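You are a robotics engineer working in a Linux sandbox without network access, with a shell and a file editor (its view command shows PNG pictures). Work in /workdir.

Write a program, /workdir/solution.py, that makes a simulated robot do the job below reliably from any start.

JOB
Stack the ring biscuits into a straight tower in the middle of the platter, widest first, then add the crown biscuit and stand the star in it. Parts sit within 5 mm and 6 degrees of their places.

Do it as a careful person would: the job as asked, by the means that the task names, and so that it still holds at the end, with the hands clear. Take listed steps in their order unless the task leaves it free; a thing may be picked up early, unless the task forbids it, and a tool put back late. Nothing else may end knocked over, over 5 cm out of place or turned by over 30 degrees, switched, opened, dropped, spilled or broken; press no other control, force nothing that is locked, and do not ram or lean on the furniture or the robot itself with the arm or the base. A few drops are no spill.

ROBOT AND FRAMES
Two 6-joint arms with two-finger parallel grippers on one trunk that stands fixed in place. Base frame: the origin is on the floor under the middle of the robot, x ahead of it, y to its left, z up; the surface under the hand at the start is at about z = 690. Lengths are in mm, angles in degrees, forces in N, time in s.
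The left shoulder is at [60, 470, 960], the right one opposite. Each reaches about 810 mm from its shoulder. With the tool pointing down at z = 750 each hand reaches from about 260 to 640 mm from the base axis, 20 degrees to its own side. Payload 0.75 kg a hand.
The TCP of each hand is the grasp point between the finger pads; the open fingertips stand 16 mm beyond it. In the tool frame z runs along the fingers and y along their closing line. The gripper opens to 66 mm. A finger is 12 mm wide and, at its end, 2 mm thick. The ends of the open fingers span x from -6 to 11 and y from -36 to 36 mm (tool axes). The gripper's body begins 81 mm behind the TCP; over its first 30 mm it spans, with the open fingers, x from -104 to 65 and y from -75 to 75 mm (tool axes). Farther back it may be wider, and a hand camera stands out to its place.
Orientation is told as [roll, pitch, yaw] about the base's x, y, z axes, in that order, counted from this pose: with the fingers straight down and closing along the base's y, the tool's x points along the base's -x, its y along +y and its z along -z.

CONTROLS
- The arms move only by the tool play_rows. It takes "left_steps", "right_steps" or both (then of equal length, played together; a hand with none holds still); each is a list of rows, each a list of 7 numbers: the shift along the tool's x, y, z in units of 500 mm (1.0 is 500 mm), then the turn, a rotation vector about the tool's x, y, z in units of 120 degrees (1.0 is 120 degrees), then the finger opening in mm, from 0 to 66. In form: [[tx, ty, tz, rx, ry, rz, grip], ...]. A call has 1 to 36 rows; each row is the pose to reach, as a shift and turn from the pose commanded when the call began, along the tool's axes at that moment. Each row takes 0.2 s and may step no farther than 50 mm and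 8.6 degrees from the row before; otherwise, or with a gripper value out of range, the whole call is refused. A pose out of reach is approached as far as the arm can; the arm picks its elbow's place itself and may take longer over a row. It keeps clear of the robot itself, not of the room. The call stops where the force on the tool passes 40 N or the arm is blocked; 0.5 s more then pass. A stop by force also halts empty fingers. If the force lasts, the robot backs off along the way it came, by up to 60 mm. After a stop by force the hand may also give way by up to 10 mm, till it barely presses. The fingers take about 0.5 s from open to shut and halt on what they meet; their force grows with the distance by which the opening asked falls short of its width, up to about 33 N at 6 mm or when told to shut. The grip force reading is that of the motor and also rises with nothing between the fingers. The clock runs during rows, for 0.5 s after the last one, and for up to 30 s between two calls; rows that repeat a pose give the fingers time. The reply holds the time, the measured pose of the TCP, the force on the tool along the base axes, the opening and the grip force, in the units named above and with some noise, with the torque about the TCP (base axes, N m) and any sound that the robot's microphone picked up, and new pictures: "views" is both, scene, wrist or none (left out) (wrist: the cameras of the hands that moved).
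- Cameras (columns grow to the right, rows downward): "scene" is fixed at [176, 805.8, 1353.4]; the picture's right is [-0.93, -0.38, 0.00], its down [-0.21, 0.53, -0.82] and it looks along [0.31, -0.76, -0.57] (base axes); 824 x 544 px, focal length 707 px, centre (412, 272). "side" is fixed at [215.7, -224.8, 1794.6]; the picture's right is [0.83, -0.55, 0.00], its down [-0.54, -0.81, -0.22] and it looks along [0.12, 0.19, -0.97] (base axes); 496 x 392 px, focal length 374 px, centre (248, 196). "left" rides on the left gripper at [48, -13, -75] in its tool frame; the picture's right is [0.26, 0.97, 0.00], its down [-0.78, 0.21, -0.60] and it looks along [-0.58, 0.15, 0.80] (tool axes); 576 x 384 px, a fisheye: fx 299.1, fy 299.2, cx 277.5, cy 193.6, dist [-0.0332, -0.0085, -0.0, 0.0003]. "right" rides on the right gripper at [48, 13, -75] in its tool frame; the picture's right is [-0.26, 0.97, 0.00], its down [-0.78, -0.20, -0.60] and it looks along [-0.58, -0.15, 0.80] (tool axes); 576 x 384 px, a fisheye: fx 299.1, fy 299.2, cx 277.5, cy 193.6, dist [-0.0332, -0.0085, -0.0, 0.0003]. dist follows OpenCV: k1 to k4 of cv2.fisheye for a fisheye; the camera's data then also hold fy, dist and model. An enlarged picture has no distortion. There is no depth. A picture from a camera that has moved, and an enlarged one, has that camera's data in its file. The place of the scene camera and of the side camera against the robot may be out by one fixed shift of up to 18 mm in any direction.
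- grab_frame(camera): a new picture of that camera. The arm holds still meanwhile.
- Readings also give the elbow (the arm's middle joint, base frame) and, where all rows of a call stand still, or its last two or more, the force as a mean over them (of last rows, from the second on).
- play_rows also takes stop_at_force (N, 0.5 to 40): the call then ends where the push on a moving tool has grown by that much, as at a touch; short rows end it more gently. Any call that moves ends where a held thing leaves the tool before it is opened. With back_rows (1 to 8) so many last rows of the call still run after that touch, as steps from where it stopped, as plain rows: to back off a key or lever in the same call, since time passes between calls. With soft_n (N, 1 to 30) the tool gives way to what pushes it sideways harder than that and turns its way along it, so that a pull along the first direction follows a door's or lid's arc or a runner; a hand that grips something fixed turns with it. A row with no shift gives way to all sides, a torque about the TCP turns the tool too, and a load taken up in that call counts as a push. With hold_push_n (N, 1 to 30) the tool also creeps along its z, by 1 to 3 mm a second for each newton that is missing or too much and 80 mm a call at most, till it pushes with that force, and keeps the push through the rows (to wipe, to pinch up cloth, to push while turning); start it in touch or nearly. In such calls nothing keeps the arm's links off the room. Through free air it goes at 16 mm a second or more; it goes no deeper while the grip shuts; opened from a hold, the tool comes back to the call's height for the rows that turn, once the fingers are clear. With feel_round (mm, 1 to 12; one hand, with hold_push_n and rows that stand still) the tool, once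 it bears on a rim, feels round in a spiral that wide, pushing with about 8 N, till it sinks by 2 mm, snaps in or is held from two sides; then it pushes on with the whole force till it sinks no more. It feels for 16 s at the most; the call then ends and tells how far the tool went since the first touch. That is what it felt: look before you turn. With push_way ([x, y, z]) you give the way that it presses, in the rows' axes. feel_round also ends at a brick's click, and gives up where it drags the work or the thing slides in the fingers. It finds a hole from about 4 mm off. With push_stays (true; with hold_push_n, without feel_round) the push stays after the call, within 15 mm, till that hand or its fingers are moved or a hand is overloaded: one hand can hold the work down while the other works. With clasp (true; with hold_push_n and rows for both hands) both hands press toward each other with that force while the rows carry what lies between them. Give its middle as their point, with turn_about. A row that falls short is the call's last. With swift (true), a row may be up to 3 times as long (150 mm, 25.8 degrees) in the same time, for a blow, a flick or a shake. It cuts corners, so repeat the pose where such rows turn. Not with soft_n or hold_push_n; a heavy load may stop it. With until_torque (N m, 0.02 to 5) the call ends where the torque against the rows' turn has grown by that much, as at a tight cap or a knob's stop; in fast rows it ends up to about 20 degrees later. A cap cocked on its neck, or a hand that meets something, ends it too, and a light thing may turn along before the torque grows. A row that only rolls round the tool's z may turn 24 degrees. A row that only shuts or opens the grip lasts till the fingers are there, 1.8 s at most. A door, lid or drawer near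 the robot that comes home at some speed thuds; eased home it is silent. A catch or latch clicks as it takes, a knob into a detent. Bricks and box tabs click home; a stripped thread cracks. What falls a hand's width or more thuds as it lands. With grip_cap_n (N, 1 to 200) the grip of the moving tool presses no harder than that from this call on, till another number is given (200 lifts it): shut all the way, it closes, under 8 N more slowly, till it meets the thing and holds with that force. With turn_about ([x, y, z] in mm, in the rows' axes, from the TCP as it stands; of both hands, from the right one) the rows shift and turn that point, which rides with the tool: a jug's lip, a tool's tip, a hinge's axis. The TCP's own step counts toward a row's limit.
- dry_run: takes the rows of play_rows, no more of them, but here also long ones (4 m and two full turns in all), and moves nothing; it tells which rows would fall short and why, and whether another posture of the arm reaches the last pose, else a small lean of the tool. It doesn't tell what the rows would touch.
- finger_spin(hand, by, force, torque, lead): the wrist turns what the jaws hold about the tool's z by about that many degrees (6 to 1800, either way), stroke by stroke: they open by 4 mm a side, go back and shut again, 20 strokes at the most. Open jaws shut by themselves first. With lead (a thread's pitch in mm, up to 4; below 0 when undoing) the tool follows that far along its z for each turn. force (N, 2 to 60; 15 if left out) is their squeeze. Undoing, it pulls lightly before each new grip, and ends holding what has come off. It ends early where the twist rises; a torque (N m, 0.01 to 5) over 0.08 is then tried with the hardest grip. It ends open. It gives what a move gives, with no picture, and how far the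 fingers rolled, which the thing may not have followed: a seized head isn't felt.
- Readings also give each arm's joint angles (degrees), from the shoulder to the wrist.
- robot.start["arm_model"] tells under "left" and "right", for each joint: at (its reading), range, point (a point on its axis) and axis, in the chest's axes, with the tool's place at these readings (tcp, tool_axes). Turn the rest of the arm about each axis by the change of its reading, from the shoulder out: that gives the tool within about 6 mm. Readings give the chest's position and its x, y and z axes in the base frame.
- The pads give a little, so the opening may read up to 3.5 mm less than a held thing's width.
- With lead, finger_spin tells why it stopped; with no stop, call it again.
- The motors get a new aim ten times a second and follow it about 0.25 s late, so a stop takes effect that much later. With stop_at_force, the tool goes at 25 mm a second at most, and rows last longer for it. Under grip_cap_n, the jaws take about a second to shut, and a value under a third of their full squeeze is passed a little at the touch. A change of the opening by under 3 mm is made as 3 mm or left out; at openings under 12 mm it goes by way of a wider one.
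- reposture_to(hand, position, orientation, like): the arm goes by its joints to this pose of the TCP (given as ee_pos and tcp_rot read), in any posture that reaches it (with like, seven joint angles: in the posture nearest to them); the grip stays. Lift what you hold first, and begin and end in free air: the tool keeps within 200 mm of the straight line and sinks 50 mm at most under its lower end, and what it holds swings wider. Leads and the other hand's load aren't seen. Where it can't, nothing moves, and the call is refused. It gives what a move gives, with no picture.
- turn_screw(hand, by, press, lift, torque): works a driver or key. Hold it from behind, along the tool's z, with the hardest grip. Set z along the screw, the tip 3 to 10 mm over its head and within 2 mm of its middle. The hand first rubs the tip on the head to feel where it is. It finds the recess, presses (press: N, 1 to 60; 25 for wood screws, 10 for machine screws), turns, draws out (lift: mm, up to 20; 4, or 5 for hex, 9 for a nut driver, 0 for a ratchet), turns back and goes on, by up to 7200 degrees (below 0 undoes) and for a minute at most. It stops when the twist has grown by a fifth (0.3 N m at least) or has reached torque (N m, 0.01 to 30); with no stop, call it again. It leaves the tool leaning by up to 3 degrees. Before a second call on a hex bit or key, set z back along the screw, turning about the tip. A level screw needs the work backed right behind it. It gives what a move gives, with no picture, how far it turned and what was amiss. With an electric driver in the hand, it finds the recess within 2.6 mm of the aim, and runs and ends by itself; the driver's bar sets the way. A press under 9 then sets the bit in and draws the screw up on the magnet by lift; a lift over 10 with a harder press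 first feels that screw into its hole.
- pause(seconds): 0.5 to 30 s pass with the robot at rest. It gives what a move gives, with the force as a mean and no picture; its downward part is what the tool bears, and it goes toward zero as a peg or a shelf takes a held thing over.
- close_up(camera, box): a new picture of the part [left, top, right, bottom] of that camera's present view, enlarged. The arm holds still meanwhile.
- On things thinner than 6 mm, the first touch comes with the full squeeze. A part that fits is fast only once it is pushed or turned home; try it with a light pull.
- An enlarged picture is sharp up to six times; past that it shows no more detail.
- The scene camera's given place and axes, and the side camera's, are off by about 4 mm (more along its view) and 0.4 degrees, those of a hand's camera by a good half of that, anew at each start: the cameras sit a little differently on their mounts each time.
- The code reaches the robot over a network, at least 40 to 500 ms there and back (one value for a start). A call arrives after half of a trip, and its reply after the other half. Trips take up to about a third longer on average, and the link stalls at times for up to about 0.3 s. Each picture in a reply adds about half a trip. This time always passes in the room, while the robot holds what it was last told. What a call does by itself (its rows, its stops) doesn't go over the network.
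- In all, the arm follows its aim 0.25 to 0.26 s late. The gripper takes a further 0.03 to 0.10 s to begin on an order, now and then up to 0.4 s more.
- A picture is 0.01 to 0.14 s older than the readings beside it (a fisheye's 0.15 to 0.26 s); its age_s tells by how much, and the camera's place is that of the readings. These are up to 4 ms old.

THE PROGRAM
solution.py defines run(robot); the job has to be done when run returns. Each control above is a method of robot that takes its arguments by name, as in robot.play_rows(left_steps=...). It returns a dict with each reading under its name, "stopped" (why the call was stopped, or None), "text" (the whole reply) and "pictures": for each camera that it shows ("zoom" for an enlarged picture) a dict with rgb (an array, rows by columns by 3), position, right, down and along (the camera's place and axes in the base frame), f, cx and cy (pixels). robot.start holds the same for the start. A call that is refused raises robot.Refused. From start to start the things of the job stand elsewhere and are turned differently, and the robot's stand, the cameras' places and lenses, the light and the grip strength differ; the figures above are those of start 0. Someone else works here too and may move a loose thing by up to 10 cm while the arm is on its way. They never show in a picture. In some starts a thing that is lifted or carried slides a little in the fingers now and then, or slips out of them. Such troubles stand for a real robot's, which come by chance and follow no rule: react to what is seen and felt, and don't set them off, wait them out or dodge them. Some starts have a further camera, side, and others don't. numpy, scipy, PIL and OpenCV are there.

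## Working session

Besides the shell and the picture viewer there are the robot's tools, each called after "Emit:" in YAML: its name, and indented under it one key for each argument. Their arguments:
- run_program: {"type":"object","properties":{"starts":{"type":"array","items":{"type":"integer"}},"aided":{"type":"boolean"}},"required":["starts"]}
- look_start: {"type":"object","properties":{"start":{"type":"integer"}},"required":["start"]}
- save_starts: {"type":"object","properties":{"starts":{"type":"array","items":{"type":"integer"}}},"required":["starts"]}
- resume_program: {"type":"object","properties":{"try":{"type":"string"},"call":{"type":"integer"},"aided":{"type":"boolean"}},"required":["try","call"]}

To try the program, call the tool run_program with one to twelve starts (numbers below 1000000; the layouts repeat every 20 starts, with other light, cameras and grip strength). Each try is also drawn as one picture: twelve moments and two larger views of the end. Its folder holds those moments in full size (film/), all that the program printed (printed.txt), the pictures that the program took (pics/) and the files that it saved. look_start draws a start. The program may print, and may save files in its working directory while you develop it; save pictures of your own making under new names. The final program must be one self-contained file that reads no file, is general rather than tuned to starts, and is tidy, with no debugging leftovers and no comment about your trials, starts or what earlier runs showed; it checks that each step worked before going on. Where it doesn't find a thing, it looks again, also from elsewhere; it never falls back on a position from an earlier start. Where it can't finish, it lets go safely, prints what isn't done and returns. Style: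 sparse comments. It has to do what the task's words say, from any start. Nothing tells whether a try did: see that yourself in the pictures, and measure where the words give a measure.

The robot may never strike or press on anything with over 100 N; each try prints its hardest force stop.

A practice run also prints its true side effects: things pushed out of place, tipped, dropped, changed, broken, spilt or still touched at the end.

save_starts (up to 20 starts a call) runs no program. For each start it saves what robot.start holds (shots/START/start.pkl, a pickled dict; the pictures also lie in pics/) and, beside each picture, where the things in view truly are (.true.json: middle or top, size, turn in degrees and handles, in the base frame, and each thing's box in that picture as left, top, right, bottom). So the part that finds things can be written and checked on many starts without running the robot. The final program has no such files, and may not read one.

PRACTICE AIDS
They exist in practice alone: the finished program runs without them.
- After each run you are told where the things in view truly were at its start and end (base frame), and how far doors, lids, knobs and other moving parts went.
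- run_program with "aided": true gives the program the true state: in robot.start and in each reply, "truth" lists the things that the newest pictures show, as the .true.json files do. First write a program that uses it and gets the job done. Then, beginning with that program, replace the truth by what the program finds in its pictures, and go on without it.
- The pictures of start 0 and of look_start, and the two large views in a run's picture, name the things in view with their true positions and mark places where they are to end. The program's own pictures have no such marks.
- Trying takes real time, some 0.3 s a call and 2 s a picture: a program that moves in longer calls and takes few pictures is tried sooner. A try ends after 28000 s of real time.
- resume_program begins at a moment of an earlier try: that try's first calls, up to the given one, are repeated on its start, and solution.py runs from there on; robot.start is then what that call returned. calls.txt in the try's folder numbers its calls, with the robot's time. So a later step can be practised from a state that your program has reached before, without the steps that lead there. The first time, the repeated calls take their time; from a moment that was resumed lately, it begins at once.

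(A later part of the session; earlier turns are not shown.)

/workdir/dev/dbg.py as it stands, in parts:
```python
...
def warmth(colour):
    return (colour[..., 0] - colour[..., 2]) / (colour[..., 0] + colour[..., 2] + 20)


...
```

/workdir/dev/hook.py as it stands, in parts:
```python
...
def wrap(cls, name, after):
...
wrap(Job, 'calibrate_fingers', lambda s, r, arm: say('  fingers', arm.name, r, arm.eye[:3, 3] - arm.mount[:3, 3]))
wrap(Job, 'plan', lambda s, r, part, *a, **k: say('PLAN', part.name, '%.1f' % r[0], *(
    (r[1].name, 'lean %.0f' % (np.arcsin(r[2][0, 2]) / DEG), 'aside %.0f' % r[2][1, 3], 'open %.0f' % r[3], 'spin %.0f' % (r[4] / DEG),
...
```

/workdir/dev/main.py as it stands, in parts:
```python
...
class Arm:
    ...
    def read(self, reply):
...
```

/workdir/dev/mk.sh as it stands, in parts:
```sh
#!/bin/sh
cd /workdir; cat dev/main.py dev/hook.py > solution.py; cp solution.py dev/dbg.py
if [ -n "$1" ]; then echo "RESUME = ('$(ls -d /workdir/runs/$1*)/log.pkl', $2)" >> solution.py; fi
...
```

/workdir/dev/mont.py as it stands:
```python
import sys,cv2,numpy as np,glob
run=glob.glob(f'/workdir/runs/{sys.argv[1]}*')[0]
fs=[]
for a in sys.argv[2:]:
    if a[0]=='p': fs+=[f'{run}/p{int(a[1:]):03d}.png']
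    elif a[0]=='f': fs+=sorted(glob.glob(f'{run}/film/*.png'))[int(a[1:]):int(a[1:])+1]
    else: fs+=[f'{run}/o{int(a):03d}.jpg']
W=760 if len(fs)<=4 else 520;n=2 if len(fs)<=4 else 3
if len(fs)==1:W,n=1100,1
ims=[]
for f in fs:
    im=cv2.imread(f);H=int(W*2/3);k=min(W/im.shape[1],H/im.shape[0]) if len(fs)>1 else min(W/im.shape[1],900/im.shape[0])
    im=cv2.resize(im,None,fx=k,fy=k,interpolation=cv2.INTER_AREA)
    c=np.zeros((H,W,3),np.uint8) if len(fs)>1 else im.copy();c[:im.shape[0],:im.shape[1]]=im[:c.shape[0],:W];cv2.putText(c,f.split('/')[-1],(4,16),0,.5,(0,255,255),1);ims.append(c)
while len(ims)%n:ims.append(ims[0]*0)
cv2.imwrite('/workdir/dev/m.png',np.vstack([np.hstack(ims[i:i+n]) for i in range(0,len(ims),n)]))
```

```bash
cd /workdir; grep -n "PLACED\|PICKED\|TROUBLE\|PLAN.*to" runs/018_start38/dbg.txt | cut -c1-120 | head -70; sed -n '/\[ 7[89] /,/\[106 /p' runs/018_start38/dbg.txt | cut -c1-200 | grep -v "PLAN ring . inf" | head -70
```

```text
55:[ 45    81s] PLAN ring 1 1.1 left lean 10 aside 59 open 29 spin -10 to [513.1  87.8 720.5]
70:[ 54   101s] PICKED ring 1
85:[ 63   118s] PLACED ring 1
87:[ 63   118s] PLAN ring 2 2.8 left lean 30 aside -55 open 30 spin -80 to [513.1  87.8 733.5]
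101:[ 71   134s] PICKED ring 2
116:[ 80   153s] PLACED ring 2
118:[ 80   153s] PLAN ring 3 11.4 right lean -35 aside 51 open 30 spin 150 to [513.1  87.8 746.5]
119:[ 80   153s] PLAN ring 3 0.5 right lean 15 aside -51 open 30 spin 0 to [434.9 -71.1 708.5]
120:[ 80   153s] PLAN ring 3 1.0 left lean 25 aside 51 open 30 spin -30 to [513.1  87.8 746.5]
121:[ 80   153s] PLAN ring 3 1.0 right lean 15 aside -51 open 30 spin 0 to [ 304.9 -141.1  708.5]
122:[ 80   153s] PLAN ring 3 1.1 left lean 25 aside 51 open 30 spin -40 to [513.1  87.8 746.5]
123:[ 80   153s] PLAN ring 3 0.5 right lean 15 aside -51 open 30 spin 0 to [ 404.9 -111.1  708.5]
124:[ 80   153s] PLAN ring 3 2.5 left lean 30 aside -51 open 30 spin -80 to [513.1  87.8 746.5]
125:[ 80   153s] PLAN ring 3 0.8 right lean 15 aside -51 open 30 spin 0 to [ 354.9 -141.1  708.5]
126:[ 80   153s] PLAN ring 3 2.8 left lean 30 aside -51 open 30 spin -90 to [513.1  87.8 746.5]
127:[ 80   153s] PLAN ring 3 0.4 right lean 20 aside -51 open 30 spin 20 to [484.9 -81.1 708.5]
128:[ 80   153s] PLAN ring 3 4.0 left lean 35 aside -51 open 30 spin -70 to [513.1  87.8 746.5]
129:[ 80   153s] PLAN ring 3 1.3 right lean 15 aside -51 open 30 spin 0 to [ 304.9 -191.1  708.5]
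130:[ 80   153s] PLAN ring 3 9.8 right lean -35 aside -51 open 30 spin 50 to [513.1  87.8 746.5]
138:[ 85   169s] TROUBLE ring 3 has moved
142:[ 89   177s] PLAN ring 3 12.3 right lean -35 aside -51 open 30 spin -80 to [513.1  87.8 746.5]
143:[ 89   177s] PLAN ring 3 0.4 right lean 15 aside -51 open 30 spin 0 to [434.9 -71.1 708.5]
144:[ 89   177s] PLAN ring 3 1.0 left lean 25 aside 51 open 30 spin -30 to [513.1  87.8 746.5]
145:[ 89   177s] PLAN ring 3 1.0 right lean 15 aside -51 open 30 spin 0 to [ 304.9 -141.1  708.5]
146:[ 89   177s] PLAN ring 3 1.1 left lean 25 aside 51 open 30 spin -40 to [513.1  87.8 746.5]
147:[ 89   177s] PLAN ring 3 0.5 right lean 15 aside -51 open 30 spin 0 to [ 404.9 -111.1  708.5]
148:[ 89   177s] PLAN ring 3 2.5 left lean 30 aside -51 open 30 spin -80 to [513.1  87.8 746.5]
149:[ 89   177s] PLAN ring 3 0.8 right lean 15 aside -51 open 30 spin 0 to [ 354.9 -141.1  708.5]
150:[ 89   177s] PLAN ring 3 2.8 left lean 30 aside -51 open 30 spin -90 to [513.1  87.8 746.5]
151:[ 89   177s] PLAN ring 3 0.4 right lean 20 aside -51 open 30 spin 20 to [484.9 -81.1 708.5]
152:[ 89   177s] PLAN ring 3 4.0 left lean 35 aside -51 open 30 spin -70 to [513.1  87.8 746.5]
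153:[ 89   177s] PLAN ring 3 1.3 right lean 15 aside -51 open 30 spin 0 to [ 304.9 -191.1  708.5]
154:[ 89   177s] PLAN ring 3 10.4 left lean -35 aside -51 open 30 spin 130 to [513.1  87.8 746.5]
161:[ 93   187s] TROUBLE ring 3 has moved
165:[ 97   195s] PLAN ring 3 12.2 right lean -35 aside -51 open 30 spin -80 to [513.1  87.8 746.5]
166:[ 97   195s] PLAN ring 3 0.4 right lean 15 aside -51 open 30 spin 0 to [434.9 -71.1 708.5]
167:[ 97   195s] PLAN ring 3 1.0 left lean 25 aside 51 open 30 spin -30 to [513.1  87.8 746.5]
168:[ 97   195s] PLAN ring 3 1.0 right lean 15 aside -51 open 30 spin 0 to [ 304.9 -151.1  708.5]
169:[ 97   195s] PLAN ring 3 1.9 left lean 25 aside 51 open 30 spin -40 to [513.1  87.8 746.5]
170:[ 97   195s] PLAN ring 3 0.5 right lean 15 aside -51 open 30 spin 0 to [ 404.9 -111.1  708.5]
171:[ 97   195s] PLAN ring 3 2.5 left lean 30 aside -51 open 30 spin -80 to [513.1  87.8 746.5]
172:[ 97   195s] PLAN ring 3 0.8 right lean 15 aside -51 open 30 spin 0 to [ 354.9 -141.1  708.5]
173:[ 97   195s] PLAN ring 3 2.8 left lean 30 aside -51 open 30 spin -90 to [513.1  87.8 746.5]
174:[ 97   195s] PLAN ring 3 0.4 right lean 20 aside -51 open 30 spin 20 to [484.9 -81.1 708.5]
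175:[ 97   195s] PLAN ring 3 4.0 left lean 35 aside -51 open 30 spin -70 to [513.1  87.8 746.5]
176:[ 97   195s] PLAN ring 3 0.4 right lean 15 aside -51 open 30 spin 0 to [ 454.9 -121.1  708.5]
177:[ 97   195s] PLAN ring 3 11.9 right lean -35 aside -51 open 30 spin -170 to [513.1  87.8 746.5]
184:[101   205s] TROUBLE ring 3 has moved
188:[105   212s] PLAN ring 3 11.9 right lean -35 aside -51 open 30 spin -80 to [513.1  87.8 746.5]
189:[105   212s] PLAN ring 3 0.4 right lean 15 aside -51 open 30 spin 0 to [434.9 -71.1 708.5]
190:[105   212s] PLAN ring 3 1.0 left lean 25 aside 51 open 30 spin -30 to [513.1  87.8 746.5]
191:[105   212s] PLAN ring 3 1.0 right lean 15 aside -51 open 30 spin 0 to [ 304.9 -151.1  708.5]
192:[105   212s] PLAN ring 3 1.9 left lean 25 aside 51 open 30 spin -40 to [513.1  87.8 746.5]
193:[105   212s] PLAN ring 3 0.5 right lean 15 aside -51 open 30 spin 0 to [ 404.9 -111.1  708.5]
194:[105   212s] PLAN ring 3 2.5 left lean 30 aside -51 open 30 spin -80 to [513.1  87.8 746.5]
195:[105   212s] PLAN ring 3 0.8 right lean 15 aside -51 open 30 spin 0 to [ 354.9 -141.1  708.5]
196:[105   212s] PLAN ring 3 2.8 left lean 30 aside -51 open 30 spin -90 to [513.1  87.8 746.5]
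197:[105   212s] PLAN ring 3 0.4 right lean 20 aside -51 open 30 spin 20 to [484.9 -81.1 708.5]
198:[105   212s] PLAN ring 3 4.0 left lean 35 aside -51 open 30 spin -70 to [513.1  87.8 746.5]
199:[105   212s] PLAN ring 3 0.4 right lean 15 aside -51 open 30 spin 0 to [ 454.9 -121.1  708.5]
200:[105   212s] PLAN ring 3 11.6 right lean -35 aside -51 open 30 spin -170 to [513.1  87.8 746.5]
214:[114   232s] PICKED ring 3
229:[123   249s] PLACED ring 3
231:[123   249s] PLAN ring 3 1.0 left lean 25 aside 51 open 30 spin -70 to [513.1  87.8 746.5]
246:[132   272s] PICKED ring 3
261:[142   291s] PLACED ring 3
263:[142   291s] PLAN ring 4 0.4 left lean 5 aside -47 open 30 spin 20 to [513.1  87.8 759.5]
277:[150   308s] PICKED ring 4
292:[159   329s] PLACED ring 4
294:[159   329s] PLAN ring 5 10.2 right lean -35 aside -43 open 30 spin -60 to [513.1  87.8 772.5]
[ 78   150s]   glide left [ 0.5  0.6 -0.6  0.  -0.1  0.3] [ 4.1 -5.6 -3.7]
[ 79   153s]   travel left [471.3 106.  810.2] [ 0.4 -0.  -0.3 -0.1 -0.1  0.1]
[ 80   153s]   look left cam [ 0.3 -0.   0.   0.   0.1  0. ] + [] - [] [] 
[ 80   153s]   watch ring 2 [152.9  98.   66.7] [512.8  87.5 733.4] [-0.  -0.2] true ([509.0, 90.0, 733.0], 0, 0.0)
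[ 80   153s] PLACED ring 2
[ 80   153s]     ring 2 known [512.8  87.5 733.4] tilt 0.2 ('true', [509.0, 90.0, 733.0], 0, [727.0, 740.0])
[ 80   153s] PLAN ring 3 11.4 right lean -35 aside 51 open 30 spin 150 to [513.1  87.8 746.5]
[ 80   153s] PLAN ring 3 0.5 right lean 15 aside -51 open 30 spin 0 to [434.9 -71.1 708.5]
[ 80   153s] PLAN ring 3 1.0 left lean 25 aside 51 open 30 spin -30 to [513.1  87.8 746.5]
[ 80   153s] PLAN ring 3 1.0 right lean 15 aside -51 open 30 spin 0 to [ 304.9 -141.1  708.5]
[ 80   153s] PLAN ring 3 1.1 left lean 25 aside 51 open 30 spin -40 to [513.1  87.8 746.5]
[ 80   153s] PLAN ring 3 0.5 right lean 15 aside -51 open 30 spin 0 to [ 404.9 -111.1  708.5]
[ 80   153s] PLAN ring 3 2.5 left lean 30 aside -51 open 30 spin -80 to [513.1  87.8 746.5]
[ 80   153s] PLAN ring 3 0.8 right lean 15 aside -51 open 30 spin 0 to [ 354.9 -141.1  708.5]
[ 80   153s] PLAN ring 3 2.8 left lean 30 aside -51 open 30 spin -90 to [513.1  87.8 746.5]
[ 80   153s] PLAN ring 3 0.4 right lean 20 aside -51 open 30 spin 20 to [484.9 -81.1 708.5]
[ 80   153s] PLAN ring 3 4.0 left lean 35 aside -51 open 30 spin -70 to [513.1  87.8 746.5]
[ 80   153s] PLAN ring 3 1.3 right lean 15 aside -51 open 30 spin 0 to [ 304.9 -191.1  708.5]
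[ 80   153s] PLAN ring 3 9.8 right lean -35 aside -51 open 30 spin 50 to [513.1  87.8 746.5]
[ 81   161s]   travel left [350. 450. 980.] [-0.1 -1.1  0.7 -0.2 -0.3 -0.1]
[ 82   166s]   travel right [ 570.8 -154.8  781.2] [1.3 0.5 0.2 0.1 0.1 0.1]
[ 83   166s]   look right cam [ 0.6 -1.2  0.1 -0.2  0.  -0.1] + [] - [] [] 
[ 83   166s]   watch ring 3 [288.7  90.1  72.2] [ 573.7 -103.9  708.4] [-0.2  0. ] true ([574.0, -100.0, 708.0], 0, -10.0)
[ 84   169s]   glide right [ 0.  -1.1 -0.3  0.1 -0.1 -0.3] [0.9 0.  1.8]
[ 85   169s]   look right cam [ 0.1 -0.1  0.1  0.   0.   0. ] + [] - ['ring 3'] [] 
[ 85   169s]   watch ring 3 [220.   90.6  66.7] [ 573.7 -103.9  708.4] [-0.2  0. ] true ([574.0, -100.0, 708.0], 0, -10.0)
[ 85   169s] TROUBLE ring 3 has moved
[ 86   173s]   glide right [-0.5 -0.3 -1.  -0.  -0.1 -0.1] [ 7.6  6.4 -3.2]
[ 88   177s]   travel right [ 497.  -132.5  853.2] [-0.6 -0.1  0.4 -0.2 -0.  -0.1]
[ 89   177s]   look right cam [-0.4 -0.3  0.2  0.1  0.3  0.1] + ['ring 3'] - [] [] 
[ 89   177s] PLAN ring 3 12.3 right lean -35 aside -51 open 30 spin -80 to [513.1  87.8 746.5]
[ 89   177s] PLAN ring 3 0.4 right lean 15 aside -51 open 30 spin 0 to [434.9 -71.1 708.5]
[ 89   177s] PLAN ring 3 1.0 left lean 25 aside 51 open 30 spin -30 to [513.1  87.8 746.5]
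[ 89   177s] PLAN ring 3 1.0 right lean 15 aside -51 open 30 spin 0 to [ 304.9 -141.1  708.5]
[ 89   177s] PLAN ring 3 1.1 left lean 25 aside 51 open 30 spin -40 to [513.1  87.8 746.5]
[ 89   177s] PLAN ring 3 0.5 right lean 15 aside -51 open 30 spin 0 to [ 404.9 -111.1  708.5]
[ 89   177s] PLAN ring 3 2.5 left lean 30 aside -51 open 30 spin -80 to [513.1  87.8 746.5]
[ 89   177s] PLAN ring 3 0.8 right lean 15 aside -51 open 30 spin 0 to [ 354.9 -141.1  708.5]
[ 89   177s] PLAN ring 3 2.8 left lean 30 aside -51 open 30 spin -90 to [513.1  87.8 746.5]
[ 89   177s] PLAN ring 3 0.4 right lean 20 aside -51 open 30 spin 20 to [484.9 -81.1 708.5]
[ 89   177s] PLAN ring 3 4.0 left lean 35 aside -51 open 30 spin -70 to [513.1  87.8 746.5]
[ 89   177s] PLAN ring 3 1.3 right lean 15 aside -51 open 30 spin 0 to [ 304.9 -191.1  708.5]
[ 89   177s] PLAN ring 3 10.4 left lean -35 aside -51 open 30 spin 130 to [513.1  87.8 746.5]
[ 90   183s]   travel right [ 570.8 -155.2  781.2] [ 0.3  0.4  0.6  0.3 -0.1  0.2]
[ 91   183s]   look right cam [ 0.6  0.1 -0.2 -0.1 -0.1 -0.1] + [] - [] [] 
[ 91   183s]   watch ring 3 [289.3  89.5  72.2] [ 573.6 -104.1  708.5] [-0.2 -0.1] true ([574.0, -100.0, 708.0], 0, -10.0)
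[ 92   187s]   glide right [ 1.8  0.7  0.8  0.2 -0.3 -0.1] [-4.6 -2.7  2. ]
[ 93   187s]   look right cam [ 0.  -0.3  0.2 -0.   0.  -0. ] + [] - ['ring 3'] [] 0.7s
[ 93   187s]   watch ring 3 [222.8  90.   72.2] [ 573.6 -104.2  708.5] [-0.2 -0.2] true ([574.0, -100.0, 708.0], 0, -10.0)
[ 93   187s] TROUBLE ring 3 has moved
[ 94   190s]   glide right [-0.2 -0.1 -0.9 -0.1  0.1 -0.2] [ 7.3  5.7 -3.2]
[ 96   195s]   travel right [ 496.9 -132.7  853.2] [ 1.  -0.9  0.6  0.1 -0.  -0.1]
[ 97   195s]   look right cam [ 0.1 -0.2 -0.1  0.   0.1 -0. ] + ['ring 3'] - [] [] 
[ 97   195s] PLAN ring 3 12.2 right lean -35 aside -51 open 30 spin -80 to [513.1  87.8 746.5]
[ 97   195s] PLAN ring 3 0.4 right lean 15 aside -51 open 30 spin 0 to [434.9 -71.1 708.5]
[ 97   195s] PLAN ring 3 1.0 left lean 25 aside 51 open 30 spin -30 to [513.1  87.8 746.5]
[ 97   195s] PLAN ring 3 1.0 right lean 15 aside -51 open 30 spin 0 to [ 304.9 -151.1  708.5]
[ 97   195s] PLAN ring 3 1.9 left lean 25 aside 51 open 30 spin -40 to [513.1  87.8 746.5]
[ 97   195s] PLAN ring 3 0.5 right lean 15 aside -51 open 30 spin 0 to [ 404.9 -111.1  708.5]
[ 97   195s] PLAN ring 3 2.5 left lean 30 aside -51 open 30 spin -80 to [513.1  87.8 746.5]
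[ 97   195s] PLAN ring 3 0.8 right lean 15 aside -51 open 30 spin 0 to [ 354.9 -141.1  708.5]
[ 97   195s] PLAN ring 3 2.8 left lean 30 aside -51 open 30 spin -90 to [513.1  87.8 746.5]
[ 97   195s] PLAN ring 3 0.4 right lean 20 aside -51 open 30 spin 20 to [484.9 -81.1 708.5]
[ 97   195s] PLAN ring 3 4.0 left lean 35 aside -51 open 30 spin -70 to [513.1  87.8 746.5]
[ 97   195s] PLAN ring 3 0.4 right lean 15 aside -51 open 30 spin 0 to [ 454.9 -121.1  708.5]
[ 97   195s] PLAN ring 3 11.9 right lean -35 aside -51 open 30 spin -170 to [513.1  87.8 746.5]
[ 98   201s]   travel right [ 570.8 -155.5  781.2] [-0.4  0.7  0.2  0.1  0.   0.3]
[ 99   201s]   look right cam [-0.2  0.1 -0.2 -0.1  0.  -0. ] + [] - [] [] 
[ 99   201s]   watch ring 3 [289.9  90.3  66.7] [ 573.5 -104.4  708.5] [-0.1 -0.1] true ([574.0, -100.0, 708.0], 0, -10.0)
[100   205s]   glide right [ 1.3  1.1  0.6  0.1 -0.2 -0.2] [-2.5 -1.4  2.8]
```

```bash
cd /workdir; python - <<'E'
s=open('dev/hook.py').read()
s=s.replace("wrap(Job, 'plan', lambda","wrap(Job, 'route', lambda")
open('dev/hook.py','w').write(s)
E
grep -n "PLACED\|TROUBLE\|look.*- \['" runs/018_start38/dbg.txt | cut -c1-150 | sed -n 8,50p; python dev/mont.py 018_start38 83 85 80 89
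```

```text
159:[ 93   187s]   look right cam [ 0.  -0.3  0.2 -0.   0.  -0. ] + [] - ['ring 3'] [] 0.7s
161:[ 93   187s] TROUBLE ring 3 has moved
182:[101   205s]   look right cam [ 0.3  0.   0.1  0.  -0.   0. ] + [] - ['ring 3'] [] 0.6s
184:[101   205s] TROUBLE ring 3 has moved
229:[123   249s] PLACED ring 3
261:[142   291s] PLACED ring 3
292:[159   329s] PLACED ring 4
336:[179   370s] PLACED ring 5
368:[198   412s] PLACED ring 5
399:[216   442s] PLACED ring 5
430:[233   478s] PLACED ring 6
463:[252   514s] PLACED ring 7
470:[256   520s]   look left cam [-0.1  0.3 -0.1  0.  -0.  -0. ] + [] - ['crown'] [] 
494:[272   549s] PLACED ring 8
525:[289   581s] PLACED ring 9
568:[308   622s] PLACED ring 10
600:[326   662s] PLACED ring 10
631:[343   698s] PLACED ring 11
662:[361   732s] PLACED crown
720:[401   813s]   look right cam [-0.2 -0.2  0.2 -0.  -0.   0. ] + [] - ['ring 6'] [('crown', array([-0.3, -1.1,  0.1])), ('star', array([ 0.1, -0.9,
727:[405   817s] PLACED star
782:[446   897s] PLACED star
819:[465   939s] PLACED crown
855:[482   974s] PLACED ring 11
891:[499  1008s] PLACED ring 10
927:[517  1043s] PLACED ring 9
954:[529  1069s]   look left cam [ 0.2  0.  -0.1 -0.  -0.  -0. ] + [] - ['ring 11'] [] 
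963:[536  1082s] PLACED ring 8
999:[554  1118s] PLACED ring 7
1006:[560  1131s]   look left cam [-0.1  0.6  0.5  0.   0.2  0.2] + [] - ['crown'] [] 
1015:[569  1152s]   look right cam [ 0.3  0.5 -0.3 -0.1  0.1  0. ] + ['crown'] - ['ring 10'] [] 
1061:[615  1277s]   look right cam [-0.2 -0.   0.  -0.   0.   0. ] + [] - ['platter'] [] 
1067:[621  1293s]   look right cam [ 0.1  0.3  0.1 -0.   0.   0. ] + [] - ['ring 8'] [] 
```

View /workdir/dev/m.png

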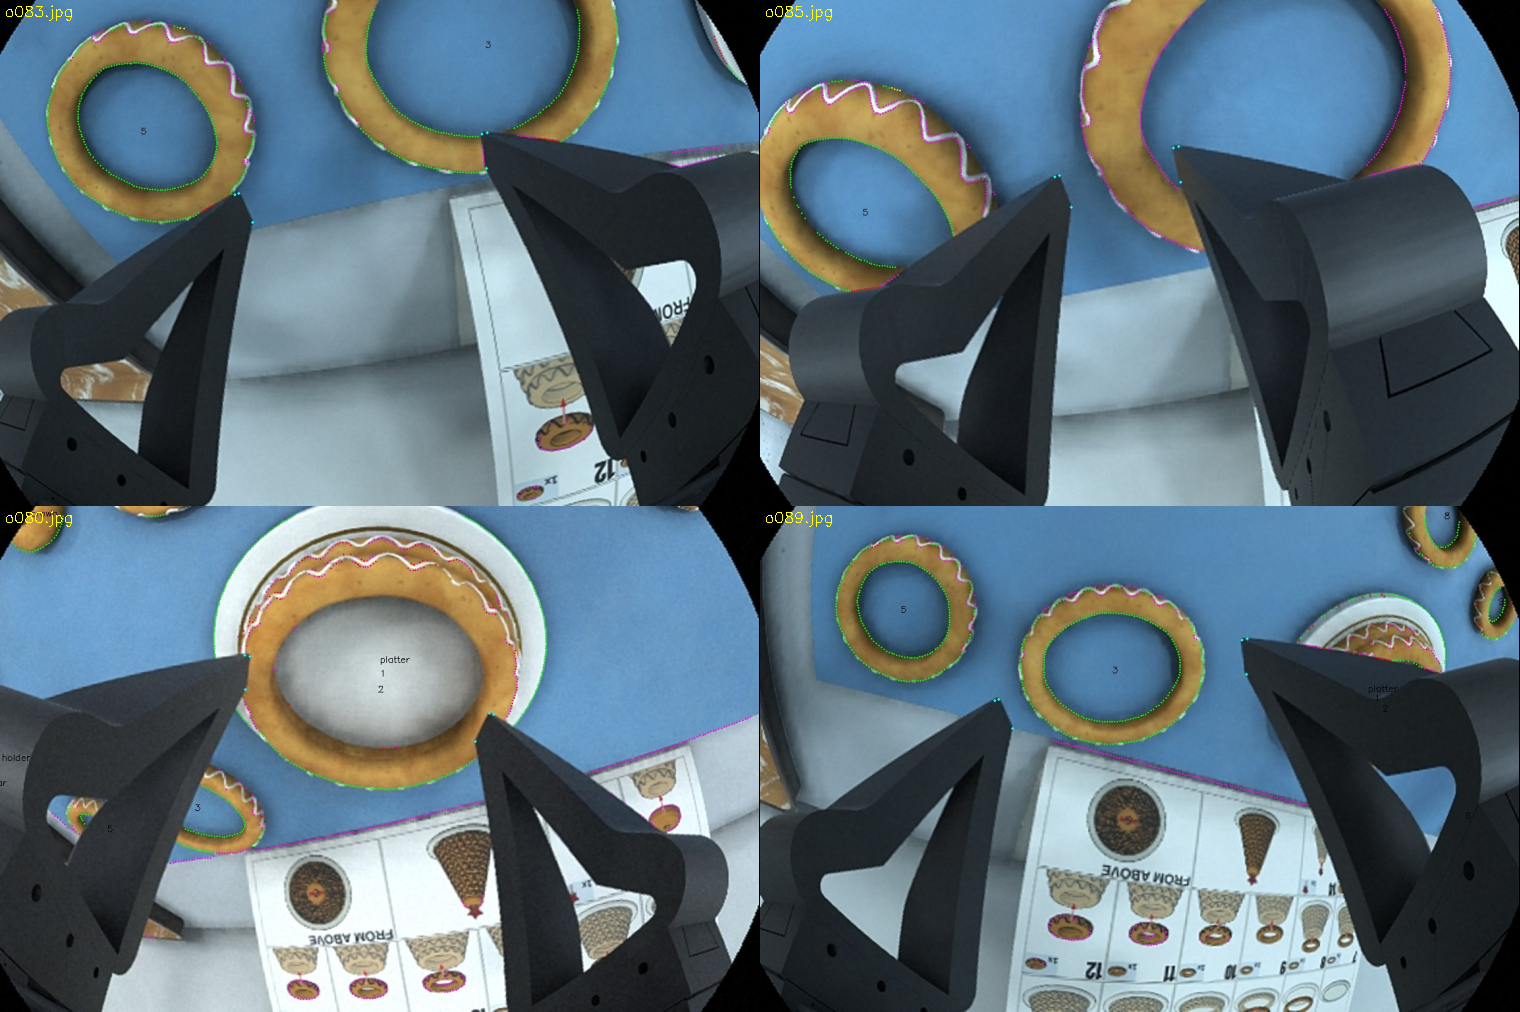

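```bash
cd /workdir; grep -v "PLAN" runs/018_start38/dbg.txt | sed -n '/^\[18[0-9] /,/^\[199 /p' | cut -c1-170 | tail -n 22;  grep -v "PLAN" runs/018_start38/dbg.txt | sed -n '/^\[298 /,/^\[309 /p' | cut -c1-170; for r in 24 29 31 26 27 36; do echo == $r; grep -B6 "has moved" runs/018_start$r/dbg.txt | grep -v "PLAN\|glide\|travel" | cut -c1-170; done
```

```text
[186   390s]   grip left 0 15.0 9.6
[187   393s]   glide left [-0.6  1.2 -1.5  0.3  0.1 -0.2] [ 3.6 -5.4 -3.4]
[188   393s]   look left cam [-0.1  0.2 -0.1  0.   0.   0. ] + [] - [] [('ring 5', array([-1.4,  1.4,  0.3]))] 
[188   393s]   watch ring 5 [216.1  95.2  83.3] [427.4 -58.3 741.8] [-0.1 -0.1] true ([427.0, -58.0, 743.0], 0, 95.0)
[188   393s] PICKED ring 5
[188   393s]     ring 5 known [427.4 -58.3 741.8] tilt 0.2 ('true', [427.0, -58.0, 743.0], 0, [736.0, 750.0])
[189   398s]   travel left [484.5  56.  817.4] [ 1.1 -0.1 -1.4 -0.1  0.1 -0. ]
[190   398s]   look left cam [ 0.4  0.  -0.   0.1 -0.   0. ] + [] - [] [] 
[190   398s]   watch ring 5 [139.4  97.2  77.8] [515.2  88.  802.8] [0.1 0.2] true ([511.0, 90.0, 804.0], 0, 137.0)
[191   400s]   glide left [-0.9  0.2 -1.3 -0.2 -0.  -0.3] [ 1.  -0.5  1.7]
[192   400s]   look left cam [ 0.1 -0.1 -0.   0.  -0.  -0. ] + [] - [] [] 
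[192   400s]   watch ring 5 [96.2 99.2 66.7] [512.6  87.7 782.1] [-0.4  0.4] true ([508.0, 90.0, 783.0], 1, 137.0)
[193   403s]   glide left [-1.   1.1 -0.5  0.3  0.  -0.1] [-4.   5.   1.8]
[194   404s]   settle left [-0.7  1.2 -0.6  0.4 -0.  -0.1] [-6.2  5.6  1.2]
[195   407s]   grip left 26 25.8 0.1
[196   410s]   glide left [-0.1  0.1 -0.8 -0.   0.  -0. ] [-0.7  0.  -3. ]
[197   412s]   travel left [470.8 107.5 849.2] [-0.6 -0.2  0.  -0.   0.3  0.2]
[198   412s]   look left cam [-0.   0.   0.2 -0.   0.  -0. ] + [] - [] [('ring 5', array([-0.8,  1.1, -0.1]))] 
[198   412s]   watch ring 5 [130.9  93.8  61.1] [511.8  90.1 772.4] [-0.   0.1] true ([508.0, 92.0, 772.0], 0, 137.0)
[198   412s] PLACED ring 5
[198   412s]     ring 5 known [511.8  90.1 772.4] tilt 0.1 ('true', [508.0, 92.0, 772.0], 0, [766.0, 779.0])
[199   415s]   travel left [531.6 128.5 844.9] [-0.1  0.8 -1.  -0.  -0.3 -0.1]
[298   603s]   look right cam [-0.2 -0.   0.3  0.  -0.   0.1] + [] - [] [('ring 10', array([-1.5, -0.4,  0.6]))] 
[298   603s]   watch ring 10 [107.   93.7  72.2] [ 349.6 -219.5  741.1] [-1.3  0.5] true ([351.0, -221.0, 741.0], 0, -93.0)
[298   603s] PICKED ring 10
[298   603s]     ring 10 known [ 349.6 -219.5  741.1] tilt 1.4 ('true', [351.0, -221.0, 741.0], 0, [735.0, 748.0])
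[299   608s]   travel right [297.1  20.8 752.2] [-0.3 -0.7 -0.5 -0.2  0.3  0. ]
[300   608s]   look right cam [ 0.9  0.3 -0.7 -0.  -0.1  0. ] + [] - [] [] 
[300   608s]   watch ring 10 [123.4  94.3  72.2] [277.7  30.7 739.2] [ 0.3 -0.5] true ([274.0, 29.0, 740.0], 2, -50.0)
[301   610s]   glide right [ 1.1 -0.2 -1.   0.1  0.2 -0.2] [-2.6 -8.1  1.2]
[302   610s]   look right cam [ 0.1 -0.2 -0.2 -0.  -0.  -0. ] + [] - [] [] 
[302   610s]   watch ring 10 [115.8  94.   72.2] [278.3  30.7 718.2] [ 0.5 -0.5] true ([274.0, 28.0, 719.0], 2, -50.0)
[303   613s]   glide right [ 1.6 -0.3  1.1  0.5  0.  -0.1] [-1.4 -5.1  2.2]
[304   614s]   settle right [ 0.8 -0.1  0.9  0.5  0.1 -0.1] [ 3.1  4.1 -0.9]
[305   616s]   grip right 25 25.2 0.2
[306   618s]   glide right [ 0.1 -0.4 -1.3 -0.1 -0.1  0.1] [ 3.4  7.4 -3.7]
[307   622s]   travel right [282.9 -18.8 784.1] [ 0.3 -0.3 -1.2  0.2 -0.2  0.1]
[308   622s]   look right cam [ 0.1  0.6  0.2  0.1 -0.   0.1] + [] - [] [('ring 10', array([-1. , -1.2, -0. ]))] 
[308   622s]   watch ring 10 [178.4  88.2 100. ] [276.7  29.7 708.5] [ 0.  -0.1] true ([274.0, 28.0, 708.0], 0, -49.0)
[308   622s] PLACED ring 10
[308   622s]     ring 10 known [276.7  29.7 708.5] tilt 0.1 ('true', [274.0, 28.0, 708.0], 0, [702.0, 715.0])
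[309   628s]   travel right [ 350. -450.  980.] [ 0.7  0.   0.6  0.  -0.   0.2]
== 24
[ 41    70s]     holder known [ 329.9 -429.9  718. ] tilt 0.0 
[ 44    77s]   look left cam [ 0.2  0.   0.1  0.  -0.1 -0.1] + [] - [] [('ring 1', array([ 0.3, 37.2,  0.1]))] 
[ 44    77s]   watch ring 1 [326.9 100.   61.1] [458.3 165.9 708.4] [-0.  -0.2] true ([460.0, 186.0, 708.0], 0, -90.0)
[ 44    77s] TROUBLE ring 1 has moved
[ 48    83s]   look left cam [-0.1 -0.2 -0.1  0.   0.  -0. ] + [] - [] [('ring 1', array([ 0.1, 19.9, -0.1]))] 
[ 48    83s]   watch ring 1 [326.3  99.4  61.1] [458.5 185.8 708.4] [-0.  -0.2] true ([460.0, 186.0, 708.0], 0, -90.0)
[ 48    83s] TROUBLE ring 1 has moved
== 29
[156   278s]   look left cam [-0.1  0.  -0.1  0.   0.   0. ] + [] - [] [] 
[156   278s]   watch ring 6 [122.2  63.1  55.6] [611.8 274.9 708.2] [0.4 0.4] true ([619.0, 271.0, 705.0], 10, -102.0)
[158   280s]   look left cam [ 0. -0.  0. -0. -0. -0.] + [] - [] [('ring 6', array([10.3,  1.6, -2.3]))] 
[158   280s]   watch ring 6 [155.1  88.4  83.3] [622.1 276.5 705.9] [10.  -0.1] true ([619.0, 271.0, 705.0], 10, -102.0)
[158   280s] TROUBLE ring 6 has moved
== 31
[ 58   124s]   look left cam [-0.9  0.   0.2  0.  -0.2  0. ] + [] - [] [] 
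[ 58   124s]   watch ring 2 [463.5  96.6 100. ] [ 360.3 -114.7  708.3] [ 0.1 -0.1] true ([364.0, -110.0, 708.0], 0, -50.0)
[ 60   128s]   look left cam [ 0.2 -0.5  0.6 -0.1 -0.2  0. ] + [] - [] [('ring 2', array([  2.8, -29.1,   0.2]))] 
[ 60   128s]   watch ring 2 [276.   87.9  83.3] [ 363.1 -143.8  708.5] [ 0.3 -0.1] true ([368.0, -140.0, 708.0], 0, -50.0)
[ 60   128s] TROUBLE ring 2 has moved
== 26
[116   199s]     ring 4 known [465.8 -52.9 759.3] tilt 0.5 ('true', [458.0, -59.0, 759.0], 0, [753.0, 766.0])
[119   208s]   look right cam [ 0.  -0.1  0.1 -0.  -0.  -0. ] + [] - [] [('ring 5', array([-7. , 49.3,  0.1]))] 
[119   208s]   watch ring 5 [382.3  98.8 100. ] [ 523.8 -339.2  708.5] [ 0. -0.] true ([511.0, -336.0, 709.0], 0, 72.0)
[119   208s] TROUBLE ring 5 has moved
[123   214s]   look right cam [-0.1 -0.2 -0.  -0.1  0.   0. ] + [] - [] [('ring 5', array([-4.1, 31.6, -0. ]))] 
[123   214s]   watch ring 5 [414.8  97.7 100. ] [ 519.7 -307.6  708.5] [-0.  0.] true ([509.0, -313.0, 708.0], 0, 72.0)
[123   214s] TROUBLE ring 5 has moved
== 27
[ 40    84s]   look left cam [-0.6  0.   1.2  0.  -0.1 -0. ] + [] - [] [] 
[ 40    84s]   watch ring 1 [311.2  98.8  66.7] [516.6 186.2 708.3] [-0.  0.] true ([509.0, 180.0, 708.0], 0, -90.0)
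[ 42    87s]   look left cam [-0.5  0.3 -0.1  0.1  0.  -0. ] + [] - ['ring 1'] [] 
[ 42    87s]   watch ring 1 [3.8 5.  5.6] [516.5 186.3 708.3] [-0.  0.] true ([479.0, 226.0, 708.0], 0, -90.0)
[ 42    87s] TROUBLE ring 1 has moved
== 36
[ 60   117s]   look right cam [-1.3 -0.8 -0.3 -0.2 -0.1  0.1] + [] - [] [('ring 2', array([  0.4, -30.2,   0.1]))] 
[ 60   117s]   watch ring 2 [516.2  98.2  94.4] [ 468.5 -187.8  708.4] [-0.1  0. ] true ([464.0, -191.0, 708.0], 0, -50.0)
[ 60   117s] TROUBLE ring 2 has moved
```

```bash
cd /workdir; grep "PLAN ring 2" runs/018_start36/dbg.txt | cut -c1-120; grep "PLAN crown" runs/018_start25/dbg.txt | cut -c1-120; tail -n 17 runs/018_start25/dbg.txt | grep "crown\|platter\|star"; grep "survey done" runs/018*/dbg.txt; grep -n "look" runs/018_start25/dbg.txt | tail -n 1
```

```text
[ 57   104s] PLAN ring 2 10.4 right lean -35 aside 55 open 30 spin 120 to [561.3  43.4 733.5]
[ 57   104s] PLAN ring 2 0.0 right lean 10 aside -55 open 29 spin 30 to [ 480.9 -123.1  708.5]
[ 57   104s] PLAN ring 2 10.4 right lean -35 aside -55 open 30 spin -50 to [561.3  43.4 733.5]
[ 57   104s] PLAN ring 2 0.0 right lean 10 aside 55 open 29 spin 40 to [ 450.9 -163.1  708.5]
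[ 57   104s] PLAN ring 2 10.4 right lean -35 aside 55 open 30 spin 120 to [561.3  43.4 733.5]
[ 57   104s] PLAN ring 2 0.0 right lean 10 aside 55 open 29 spin 40 to [ 490.9 -193.1  708.5]
[ 57   104s] PLAN ring 2 10.8 right lean -35 aside 55 open 30 spin -90 to [561.3  43.4 733.5]
[ 57   104s] PLAN ring 2 inf
[ 57   104s] PLAN ring 2 inf
[ 62   121s] PLAN ring 2 inf
[ 62   121s] PLAN ring 2 0.0 right lean 10 aside 55 open 29 spin 40 to [ 480.9 -123.1  708.5]
[ 62   121s] PLAN ring 2 inf
[ 62   121s] PLAN ring 2 0.0 right lean 10 aside 55 open 29 spin 40 to [ 450.9 -163.1  708.5]
[ 62   121s] PLAN ring 2 inf
[ 62   121s] PLAN ring 2 0.0 right lean 10 aside 55 open 29 spin 40 to [ 490.9 -193.1  708.5]
[ 62   121s] PLAN ring 2 inf
[ 62   121s] PLAN ring 2 inf
[ 62   121s] PLAN ring 2 inf
[246   431s] PLAN crown inf
[246   431s] PLAN crown inf
[246   431s] PLAN crown inf
[246   431s] PLAN crown inf
[246   431s] PLAN crown inf
[246   431s] PLAN crown inf
[246   431s] PLAN crown inf
[247   436s]     platter known [416.8  46.8 708.2] tilt 0.1 
[247   436s]     crown known [619.3  89.  711.2] tilt 0.1 ('true', [224.0, -85.0, 711.0], 0, [702.0, 720.0])
[247   436s]     star known [ 340.3 -322.7  750. ] tilt 0.0 ('true', [329.0, -330.0, 737.0], 0, [706.0, 769.0])
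runs/018_start24/dbg.txt:[ 41    70s] survey done board [ 170. -480.  548.  356.]
runs/018_start25/dbg.txt:[ 41    66s] survey done board [ 176. -372.  556.  464.]
runs/018_start26/dbg.txt:[ 37    62s] survey done board [ 226. -474.  608.  366.]
runs/018_start27/dbg.txt:[ 37    75s] survey done board [ 224. -424.  608.  416.]
runs/018_start29/dbg.txt:[ 37    65s] survey done board [ 226. -472.  600.  360.]
runs/018_start31/dbg.txt:[ 37    78s] survey done board [ 216. -336.  602.  504.]
runs/018_start36/dbg.txt:[ 37    68s] survey done board [ 318. -376.  702.  462.]
runs/018_start38/dbg.txt:[ 45    81s] survey done board [ 236. -350.  848.  524.]
396:[246   431s]   look left cam [ 0.1 -0.1  0.1 -0.  -0.1 -0. ] + [] - [] [('ring 11', array([-1.4,  0.7, -0. ]))] 
```

```bash
cd /workdir/dev; cat > col3.py <<'E'
from dbg import *
import glob,sys
np.set_printoptions(precision=2)
for run in sorted(glob.glob('../runs/01[378]*')):
    L=pickle.load(open(run+'/log.pkl','rb'))
    for hand in ('left','right'):
        ns=[n for n in sorted(L['snaps']) if L['snaps'][n][0]==hand and L['pics'][n].get('dist') is not None][:40:3]
        B,P,D=[],[],[]
        for n in ns:
            im=cv2.GaussianBlur(cv2.imread(run+'/p%03d.png'%n)[...,::-1].astype(np.float32),(0,0),1)[::2,::2]
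            w=warmth(im);l=im.mean(2)
            b=(w<-.2)&(l>80)
            if b.sum()<500: continue
            lv=np.median(l[b]);B.append(np.median(im[b],0))
            p=(abs(w)<.11)&(l>1.3*lv)
            if p.sum()>100:P.append(np.median(im[p],0))
            d=(w>.25)&(l>.7*lv)
            if d.sum()>100:D.append(np.median(im[d],0))
        if not B: continue
        B,P,D=map(np.array,(B,P,D))
        r=lambda A:np.median(A[:,[0,2]]/A[:,1:2],0)
        print(run[-11:],hand[0],'board',r(B),'sd',np.std(B[:,[0,2]]/B[:,1:2],0),'lvl %.0f'%np.median(B[:,1]),'pale',r(P),'ratio',r(B)/r(P),'dough',r(D))
E
python col3.py
```

```text
013_start12 l board [0.7  1.18] sd [0. 0.] lvl 156 pale [0.96 0.96] ratio [0.72 1.23] dough [1.34 0.5 ]
013_start12 r board [0.73 1.17] sd [0. 0.] lvl 122 pale [1.01 0.92] ratio [0.72 1.27] dough [1.43 0.49]
/013_start2 l board [0.7  1.25] sd [0.01 0.  ] lvl 129 pale [0.98 1.  ] ratio [0.72 1.25] dough [1.34 0.57]
/013_start2 r board [0.72 1.22] sd [0. 0.] lvl 123 pale [0.99 0.96] ratio [0.73 1.26] dough [1.38 0.54]
/013_start3 l board [0.72 1.18] sd [0.01 0.  ] lvl 152 pale [0.99 0.95] ratio [0.73 1.25] dough [1.37 0.5 ]
/013_start3 r board [0.74 1.16] sd [0. 0.] lvl 147 pale [1.05 0.93] ratio [0.71 1.25] dough [1.43 0.5 ]
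/013_start4 l board [0.7  1.27] sd [0.01 0.01] lvl 118 pale [0.97 1.01] ratio [0.72 1.26] dough [1.35 0.54]
/013_start4 r board [0.72 1.25] sd [0.01 0.  ] lvl 164 pale [1. 1.] ratio [0.72 1.25] dough [1.36 0.55]
017_start22 l board [0.68 1.27] sd [0.01 0.01] lvl 126 pale [0.95 1.01] ratio [0.72 1.27] dough [1.33 0.54]
017_start22 r board [0.7  1.24] sd [0.01 0.01] lvl 134 pale [0.98 0.98] ratio [0.71 1.27] dough [1.36 0.53]
017_start23 l board [0.7  1.28] sd [0.   0.01] lvl 139 pale [0.98 1.02] ratio [0.72 1.26] dough [1.36 0.56]
017_start23 r board [0.73 1.25] sd [0.01 0.01] lvl 126 pale [1.   0.99] ratio [0.73 1.26] dough [1.42 0.54]
017_start32 l board [0.75 1.2 ] sd [0.01 0.01] lvl 116 pale [1.03 0.94] ratio [0.72 1.27] dough [1.44 0.52]
017_start32 r board [0.71 1.25] sd [0.01 0.01] lvl 109 pale [0.97 0.98] ratio [0.73 1.27] dough [1.4  0.51]
018_start24 l board [0.77 1.22] sd [0. 0.] lvl 101 pale [1.07 0.94] ratio [0.72 1.3 ] dough [1.54 0.47]
018_start24 r board [0.75 1.23] sd [0.01 0.01] lvl 133 pale [1.02 0.99] ratio [0.74 1.24] dough [1.43 0.52]
018_start25 l board [0.74 1.18] sd [0.01 0.01] lvl 103 pale [1.03 0.92] ratio [0.72 1.27] dough [1.47 0.49]
018_start25 r board [0.74 1.17] sd [0.   0.01] lvl 111 pale [1.04 0.91] ratio [0.7  1.28] dough [1.46 0.48]
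018_start26 l board [0.74 1.22] sd [0.01 0.01] lvl 147 pale [0.99 0.99] ratio [0.74 1.23] dough [1.39 0.54]
018_start26 r board [0.73 1.17] sd [0.01 0.01] lvl 137 pale [1.01 0.94] ratio [0.72 1.25] dough [1.41 0.49]
018_start27 l board [0.73 1.23] sd [0.01 0.01] lvl 126 pale [1.01 0.99] ratio [0.72 1.25] dough [1.42 0.54]
018_start27 r board [0.7  1.25] sd [0.01 0.01] lvl 158 pale [0.98 1.  ] ratio [0.71 1.25] dough [1.33 0.55]
018_start29 r board [0.75 1.19] sd [0.   0.01] lvl 143 pale [1.03 0.95] ratio [0.73 1.26] dough [1.44 0.52]
018_start31 l board [0.7  1.22] sd [0.01 0.01] lvl 131 pale [0.96 0.97] ratio [0.73 1.26] dough [1.36 0.52]
018_start31 r board [0.73 1.2 ] sd [0.01 0.01] lvl 141 pale [1.01 0.95] ratio [0.73 1.26] dough [1.4  0.53]
018_start36 l board [0.72 1.22] sd [0. 0.] lvl 170 pale [0.99 0.99] ratio [0.73 1.23] dough [1.36 0.54]
018_start36 r board [0.73 1.24] sd [0. 0.] lvl 128 pale [0.99 0.98] ratio [0.73 1.26] dough [1.41 0.54]
018_start38 l board [0.67 1.29] sd [0.   0.01] lvl 135 pale [0.93 1.03] ratio [0.72 1.26] dough [1.31 0.55]
018_start38 r board [0.62 1.33] sd [0.01 0.01] lvl 132 pale [0.87 1.04] ratio [0.72 1.27] dough [1.23 0.56]
```

```bash
cd /workdir; for r in 018_start24 017_start23 018_start26; do echo == $r; sed -n '/PICKED crown/,$p' runs/$r/dbg.txt | grep "watch\|PLACED\|settle\|glide\|platter\|peer left" | grep -v "PLACED" | sed 's/peer left.*rel/peer rel/' | cut -c1-165 | awk 'NR<=8 || /peer/ || /platter/'; done
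```

```text
== 018_start24
[280   519s]   watch crown [ 59.7 100.   55.6] [409.2 -60.6 899.3] [ 0.  -0.5] true ([408.0, -60.0, 900.0], 2, -130.0)
[281   521s]   glide right [ 0.  -0.4  0.6  0.2 -0.  -0.1] [0.9 0.7 1. ]
[282   521s]   watch crown [ 48.4 100.   50. ] [409.5 -61.4 877.8] [-0.1 -0.5] true ([408.0, -61.0, 878.0], 2, -130.0)
[283   523s]   glide right [-1.6 -1.8 -1.3 -0.1  0.4  0.1] [-5.3 -5.   1.9]
[284   524s]   settle right [-0.7 -0.7 -0.5 -0.   0.6  0.3] [-4.3 -4.1  0.1]
[286   529s]   glide right [ 0.5  0.4  0.9 -0.1  0.  -0.1] [ 0.   0.9 -2.6]
[288   534s]   watch crown [ 51.6 100.   50. ] [406.7 -62.4 866. ] [0. 0.] true ([407.0, -61.0, 865.0], 0, -130.0)
[290   536s]   watch crown [ 43.1 100.   38.9] [407.2 -62.2 866. ] [0. 0.] true ([407.0, -61.0, 865.0], 0, -130.0)
[325   606s]   peer rel [-1.8  1.2 72.9] [-1.7 -1.5] yaw 91 true [([409.0, -59.0, 925.0], 3, 90.0), ([410.0, -60.0, 865.0], 0, -109.0)]
[328   610s]   peer rel [ 0.3  0.1 57.2] [ 0.1 -0. ] yaw 90 true [([411.0, -60.0, 911.0], 1, 90.0), ([410.0, -60.0, 865.0], 0, -109.0)]
[331   613s]   peer rel [-0.2 -0.6 47.4] [-0.5  0.1] yaw 90 true [([410.0, -60.0, 901.0], 0, 90.0), ([410.0, -60.0, 865.0], 0, -109.0)]
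[334   616s]   peer rel [-2.3 -2.2 32.5] [-0.1  0.5] yaw 91 true [([407.0, -63.0, 887.0], 1, 90.0), ([407.0, -63.0, 865.0], 0, -109.0)]
[337   619s]   peer rel [ 0.4 -0.5 26.5] [-0.5 -0.2] yaw 90 true [([409.0, -62.0, 880.0], 1, 90.0), ([408.0, -62.0, 865.0], 0, -109.0)]
[348   643s]     platter known [409.4 -61.  708.3] tilt 0.1 
== 017_start23
[255   474s]   watch crown [61.9 86.7 94.4] [550.6 -15.1 896. ] [-0.   0.1] true ([561.0, -10.0, 896.0], 2, 180.0)
[256   476s]   glide right [ 1.3  0.1 -0.1 -0.3 -0.2  0.2] [ 0.6 -0.2  2.1]
[257   476s]   watch crown [49.1 85.  72.2] [551.9 -14.8 877. ] [-0.2  0.3] true ([562.0, -10.0, 877.0], 2, 180.0)
[258   478s]   glide right [ 0.4  0.2 -1.2  0.2  0.  -0. ] [-1.2 -0.9  1.8]
[258   478s]   settle right [ 0.4  0.2 -1.2  0.2  0.  -0. ] [-1.2 -0.9  1.8]
[260   482s]   glide right [-0.3  0.8 -0.5 -0.1  0.2  0.2] [ 0.4  0.2 -4.2]
[262   484s]   watch crown [ 52.4 100.   50. ] [550.7 -14.4 866. ] [-0.  0.] true ([561.0, -9.0, 865.0], 0, 179.0)
[271   501s]   glide right [ 1.3  0.3 -0.2 -0.   0.1  0.2] [-3.1 -2.8  2.1]
[282   531s]   peer rel [-1.  -1.3 72.2] [-0.5  0.7] yaw 89 true [([560.0, -11.0, 926.0], 0, 90.0), ([561.0, -9.0, 865.0], 0, 179.0)]
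[285   534s]   peer rel [ 1.6 -0.1 59. ] [-0.9 -0.2] yaw 89 true [([562.0, -9.0, 913.0], 1, 90.0), ([561.0, -9.0, 865.0], 0, 179.0)]
[289   538s]   peer rel [ 0.5 -0.3 46.8] [-0.6  0. ] yaw 89 true [([561.0, -9.0, 901.0], 0, 90.0), ([561.0, -9.0, 865.0], 0, 179.0)]
[292   541s]   peer rel [ 0.4 -0.9 40.2] [-0.6 -0.2] yaw 89 true [([561.0, -10.0, 894.0], 0, 89.0), ([561.0, -10.0, 865.0], 0, 179.0)]
[295   544s]   peer rel [ 0.  -1.4 24.6] [-0.2  0.2] yaw 89 true [([560.0, -12.0, 878.0], 0, 89.0), ([561.0, -12.0, 865.0], 0, 179.0)]
[306   568s]     platter known [550.4 -14.6 708.3] tilt 0.2 
== 018_start26
[296   517s]   watch crown [ 62.6 100.   66.7] [467.6 -54.  897.9] [-0.3  0.1] true ([459.0, -59.0, 899.0], 2, -80.0)
[297   519s]   glide right [ 1.2  1.  -0.3  0.  -0.2 -0.1] [-0.7  2.   1.6]
[298   519s]   watch crown [ 56.6 100.   55.6] [468.5 -53.6 876.6] [-0.3 -0.2] true ([460.0, -59.0, 878.0], 1, -80.0)
[299   521s]   glide right [ 0.7  0.5  0.3 -0.1 -0.  -0. ] [1.2 0.8 1.3]
[299   521s]   settle right [ 0.7  0.5  0.3 -0.1 -0.  -0. ] [1.2 0.8 1.3]
[301   526s]   glide right [ 0.5  0.5 -0.6 -0.2  0.2 -0. ] [-0.3 -0.3 -4.2]
[303   528s]   watch crown [ 51.5 100.   50. ] [467.  -54.6 866. ] [0. 0.] true ([460.0, -60.0, 865.0], 0, -80.0)
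[312   544s]   glide right [-0.8  0.3 -1.1  0.2 -0.1 -0.2] [-0.7  0.1  1.2]
[323   571s]   peer rel [ 0.5  1.  74.6] [-0.4 -0. ] yaw 91 true [([460.0, -59.0, 928.0], 0, 90.0), ([460.0, -60.0, 865.0], 0, -80.0)]
[326   574s]   peer rel [ 1.1  0.7 56.9] [-0.2  0.2] yaw 91 true [([461.0, -59.0, 911.0], 0, 89.0), ([460.0, -60.0, 865.0], 0, -80.0)]
[332   580s]   peer rel [ 1.1  0.9 48.4] [-0.5 -0.3] yaw 91 true [([461.0, -58.0, 902.0], 0, 89.0), ([460.0, -59.0, 865.0], 0, -80.0)]
[335   583s]   peer rel [ 1.1 -1.  38. ] [-0.4  0. ] yaw 91 true [([461.0, -60.0, 892.0], 0, 89.0), ([461.0, -59.0, 865.0], 0, -80.0)]
[338   586s]   peer rel [ 0.5 -0.8 26.9] [-0.5  0. ] yaw 91 true [([461.0, -60.0, 881.0], 0, 89.0), ([461.0, -60.0, 865.0], 0, -80.0)]
[350   610s]     platter known [467.3 -54.8 708.3] tilt 0.1 
```

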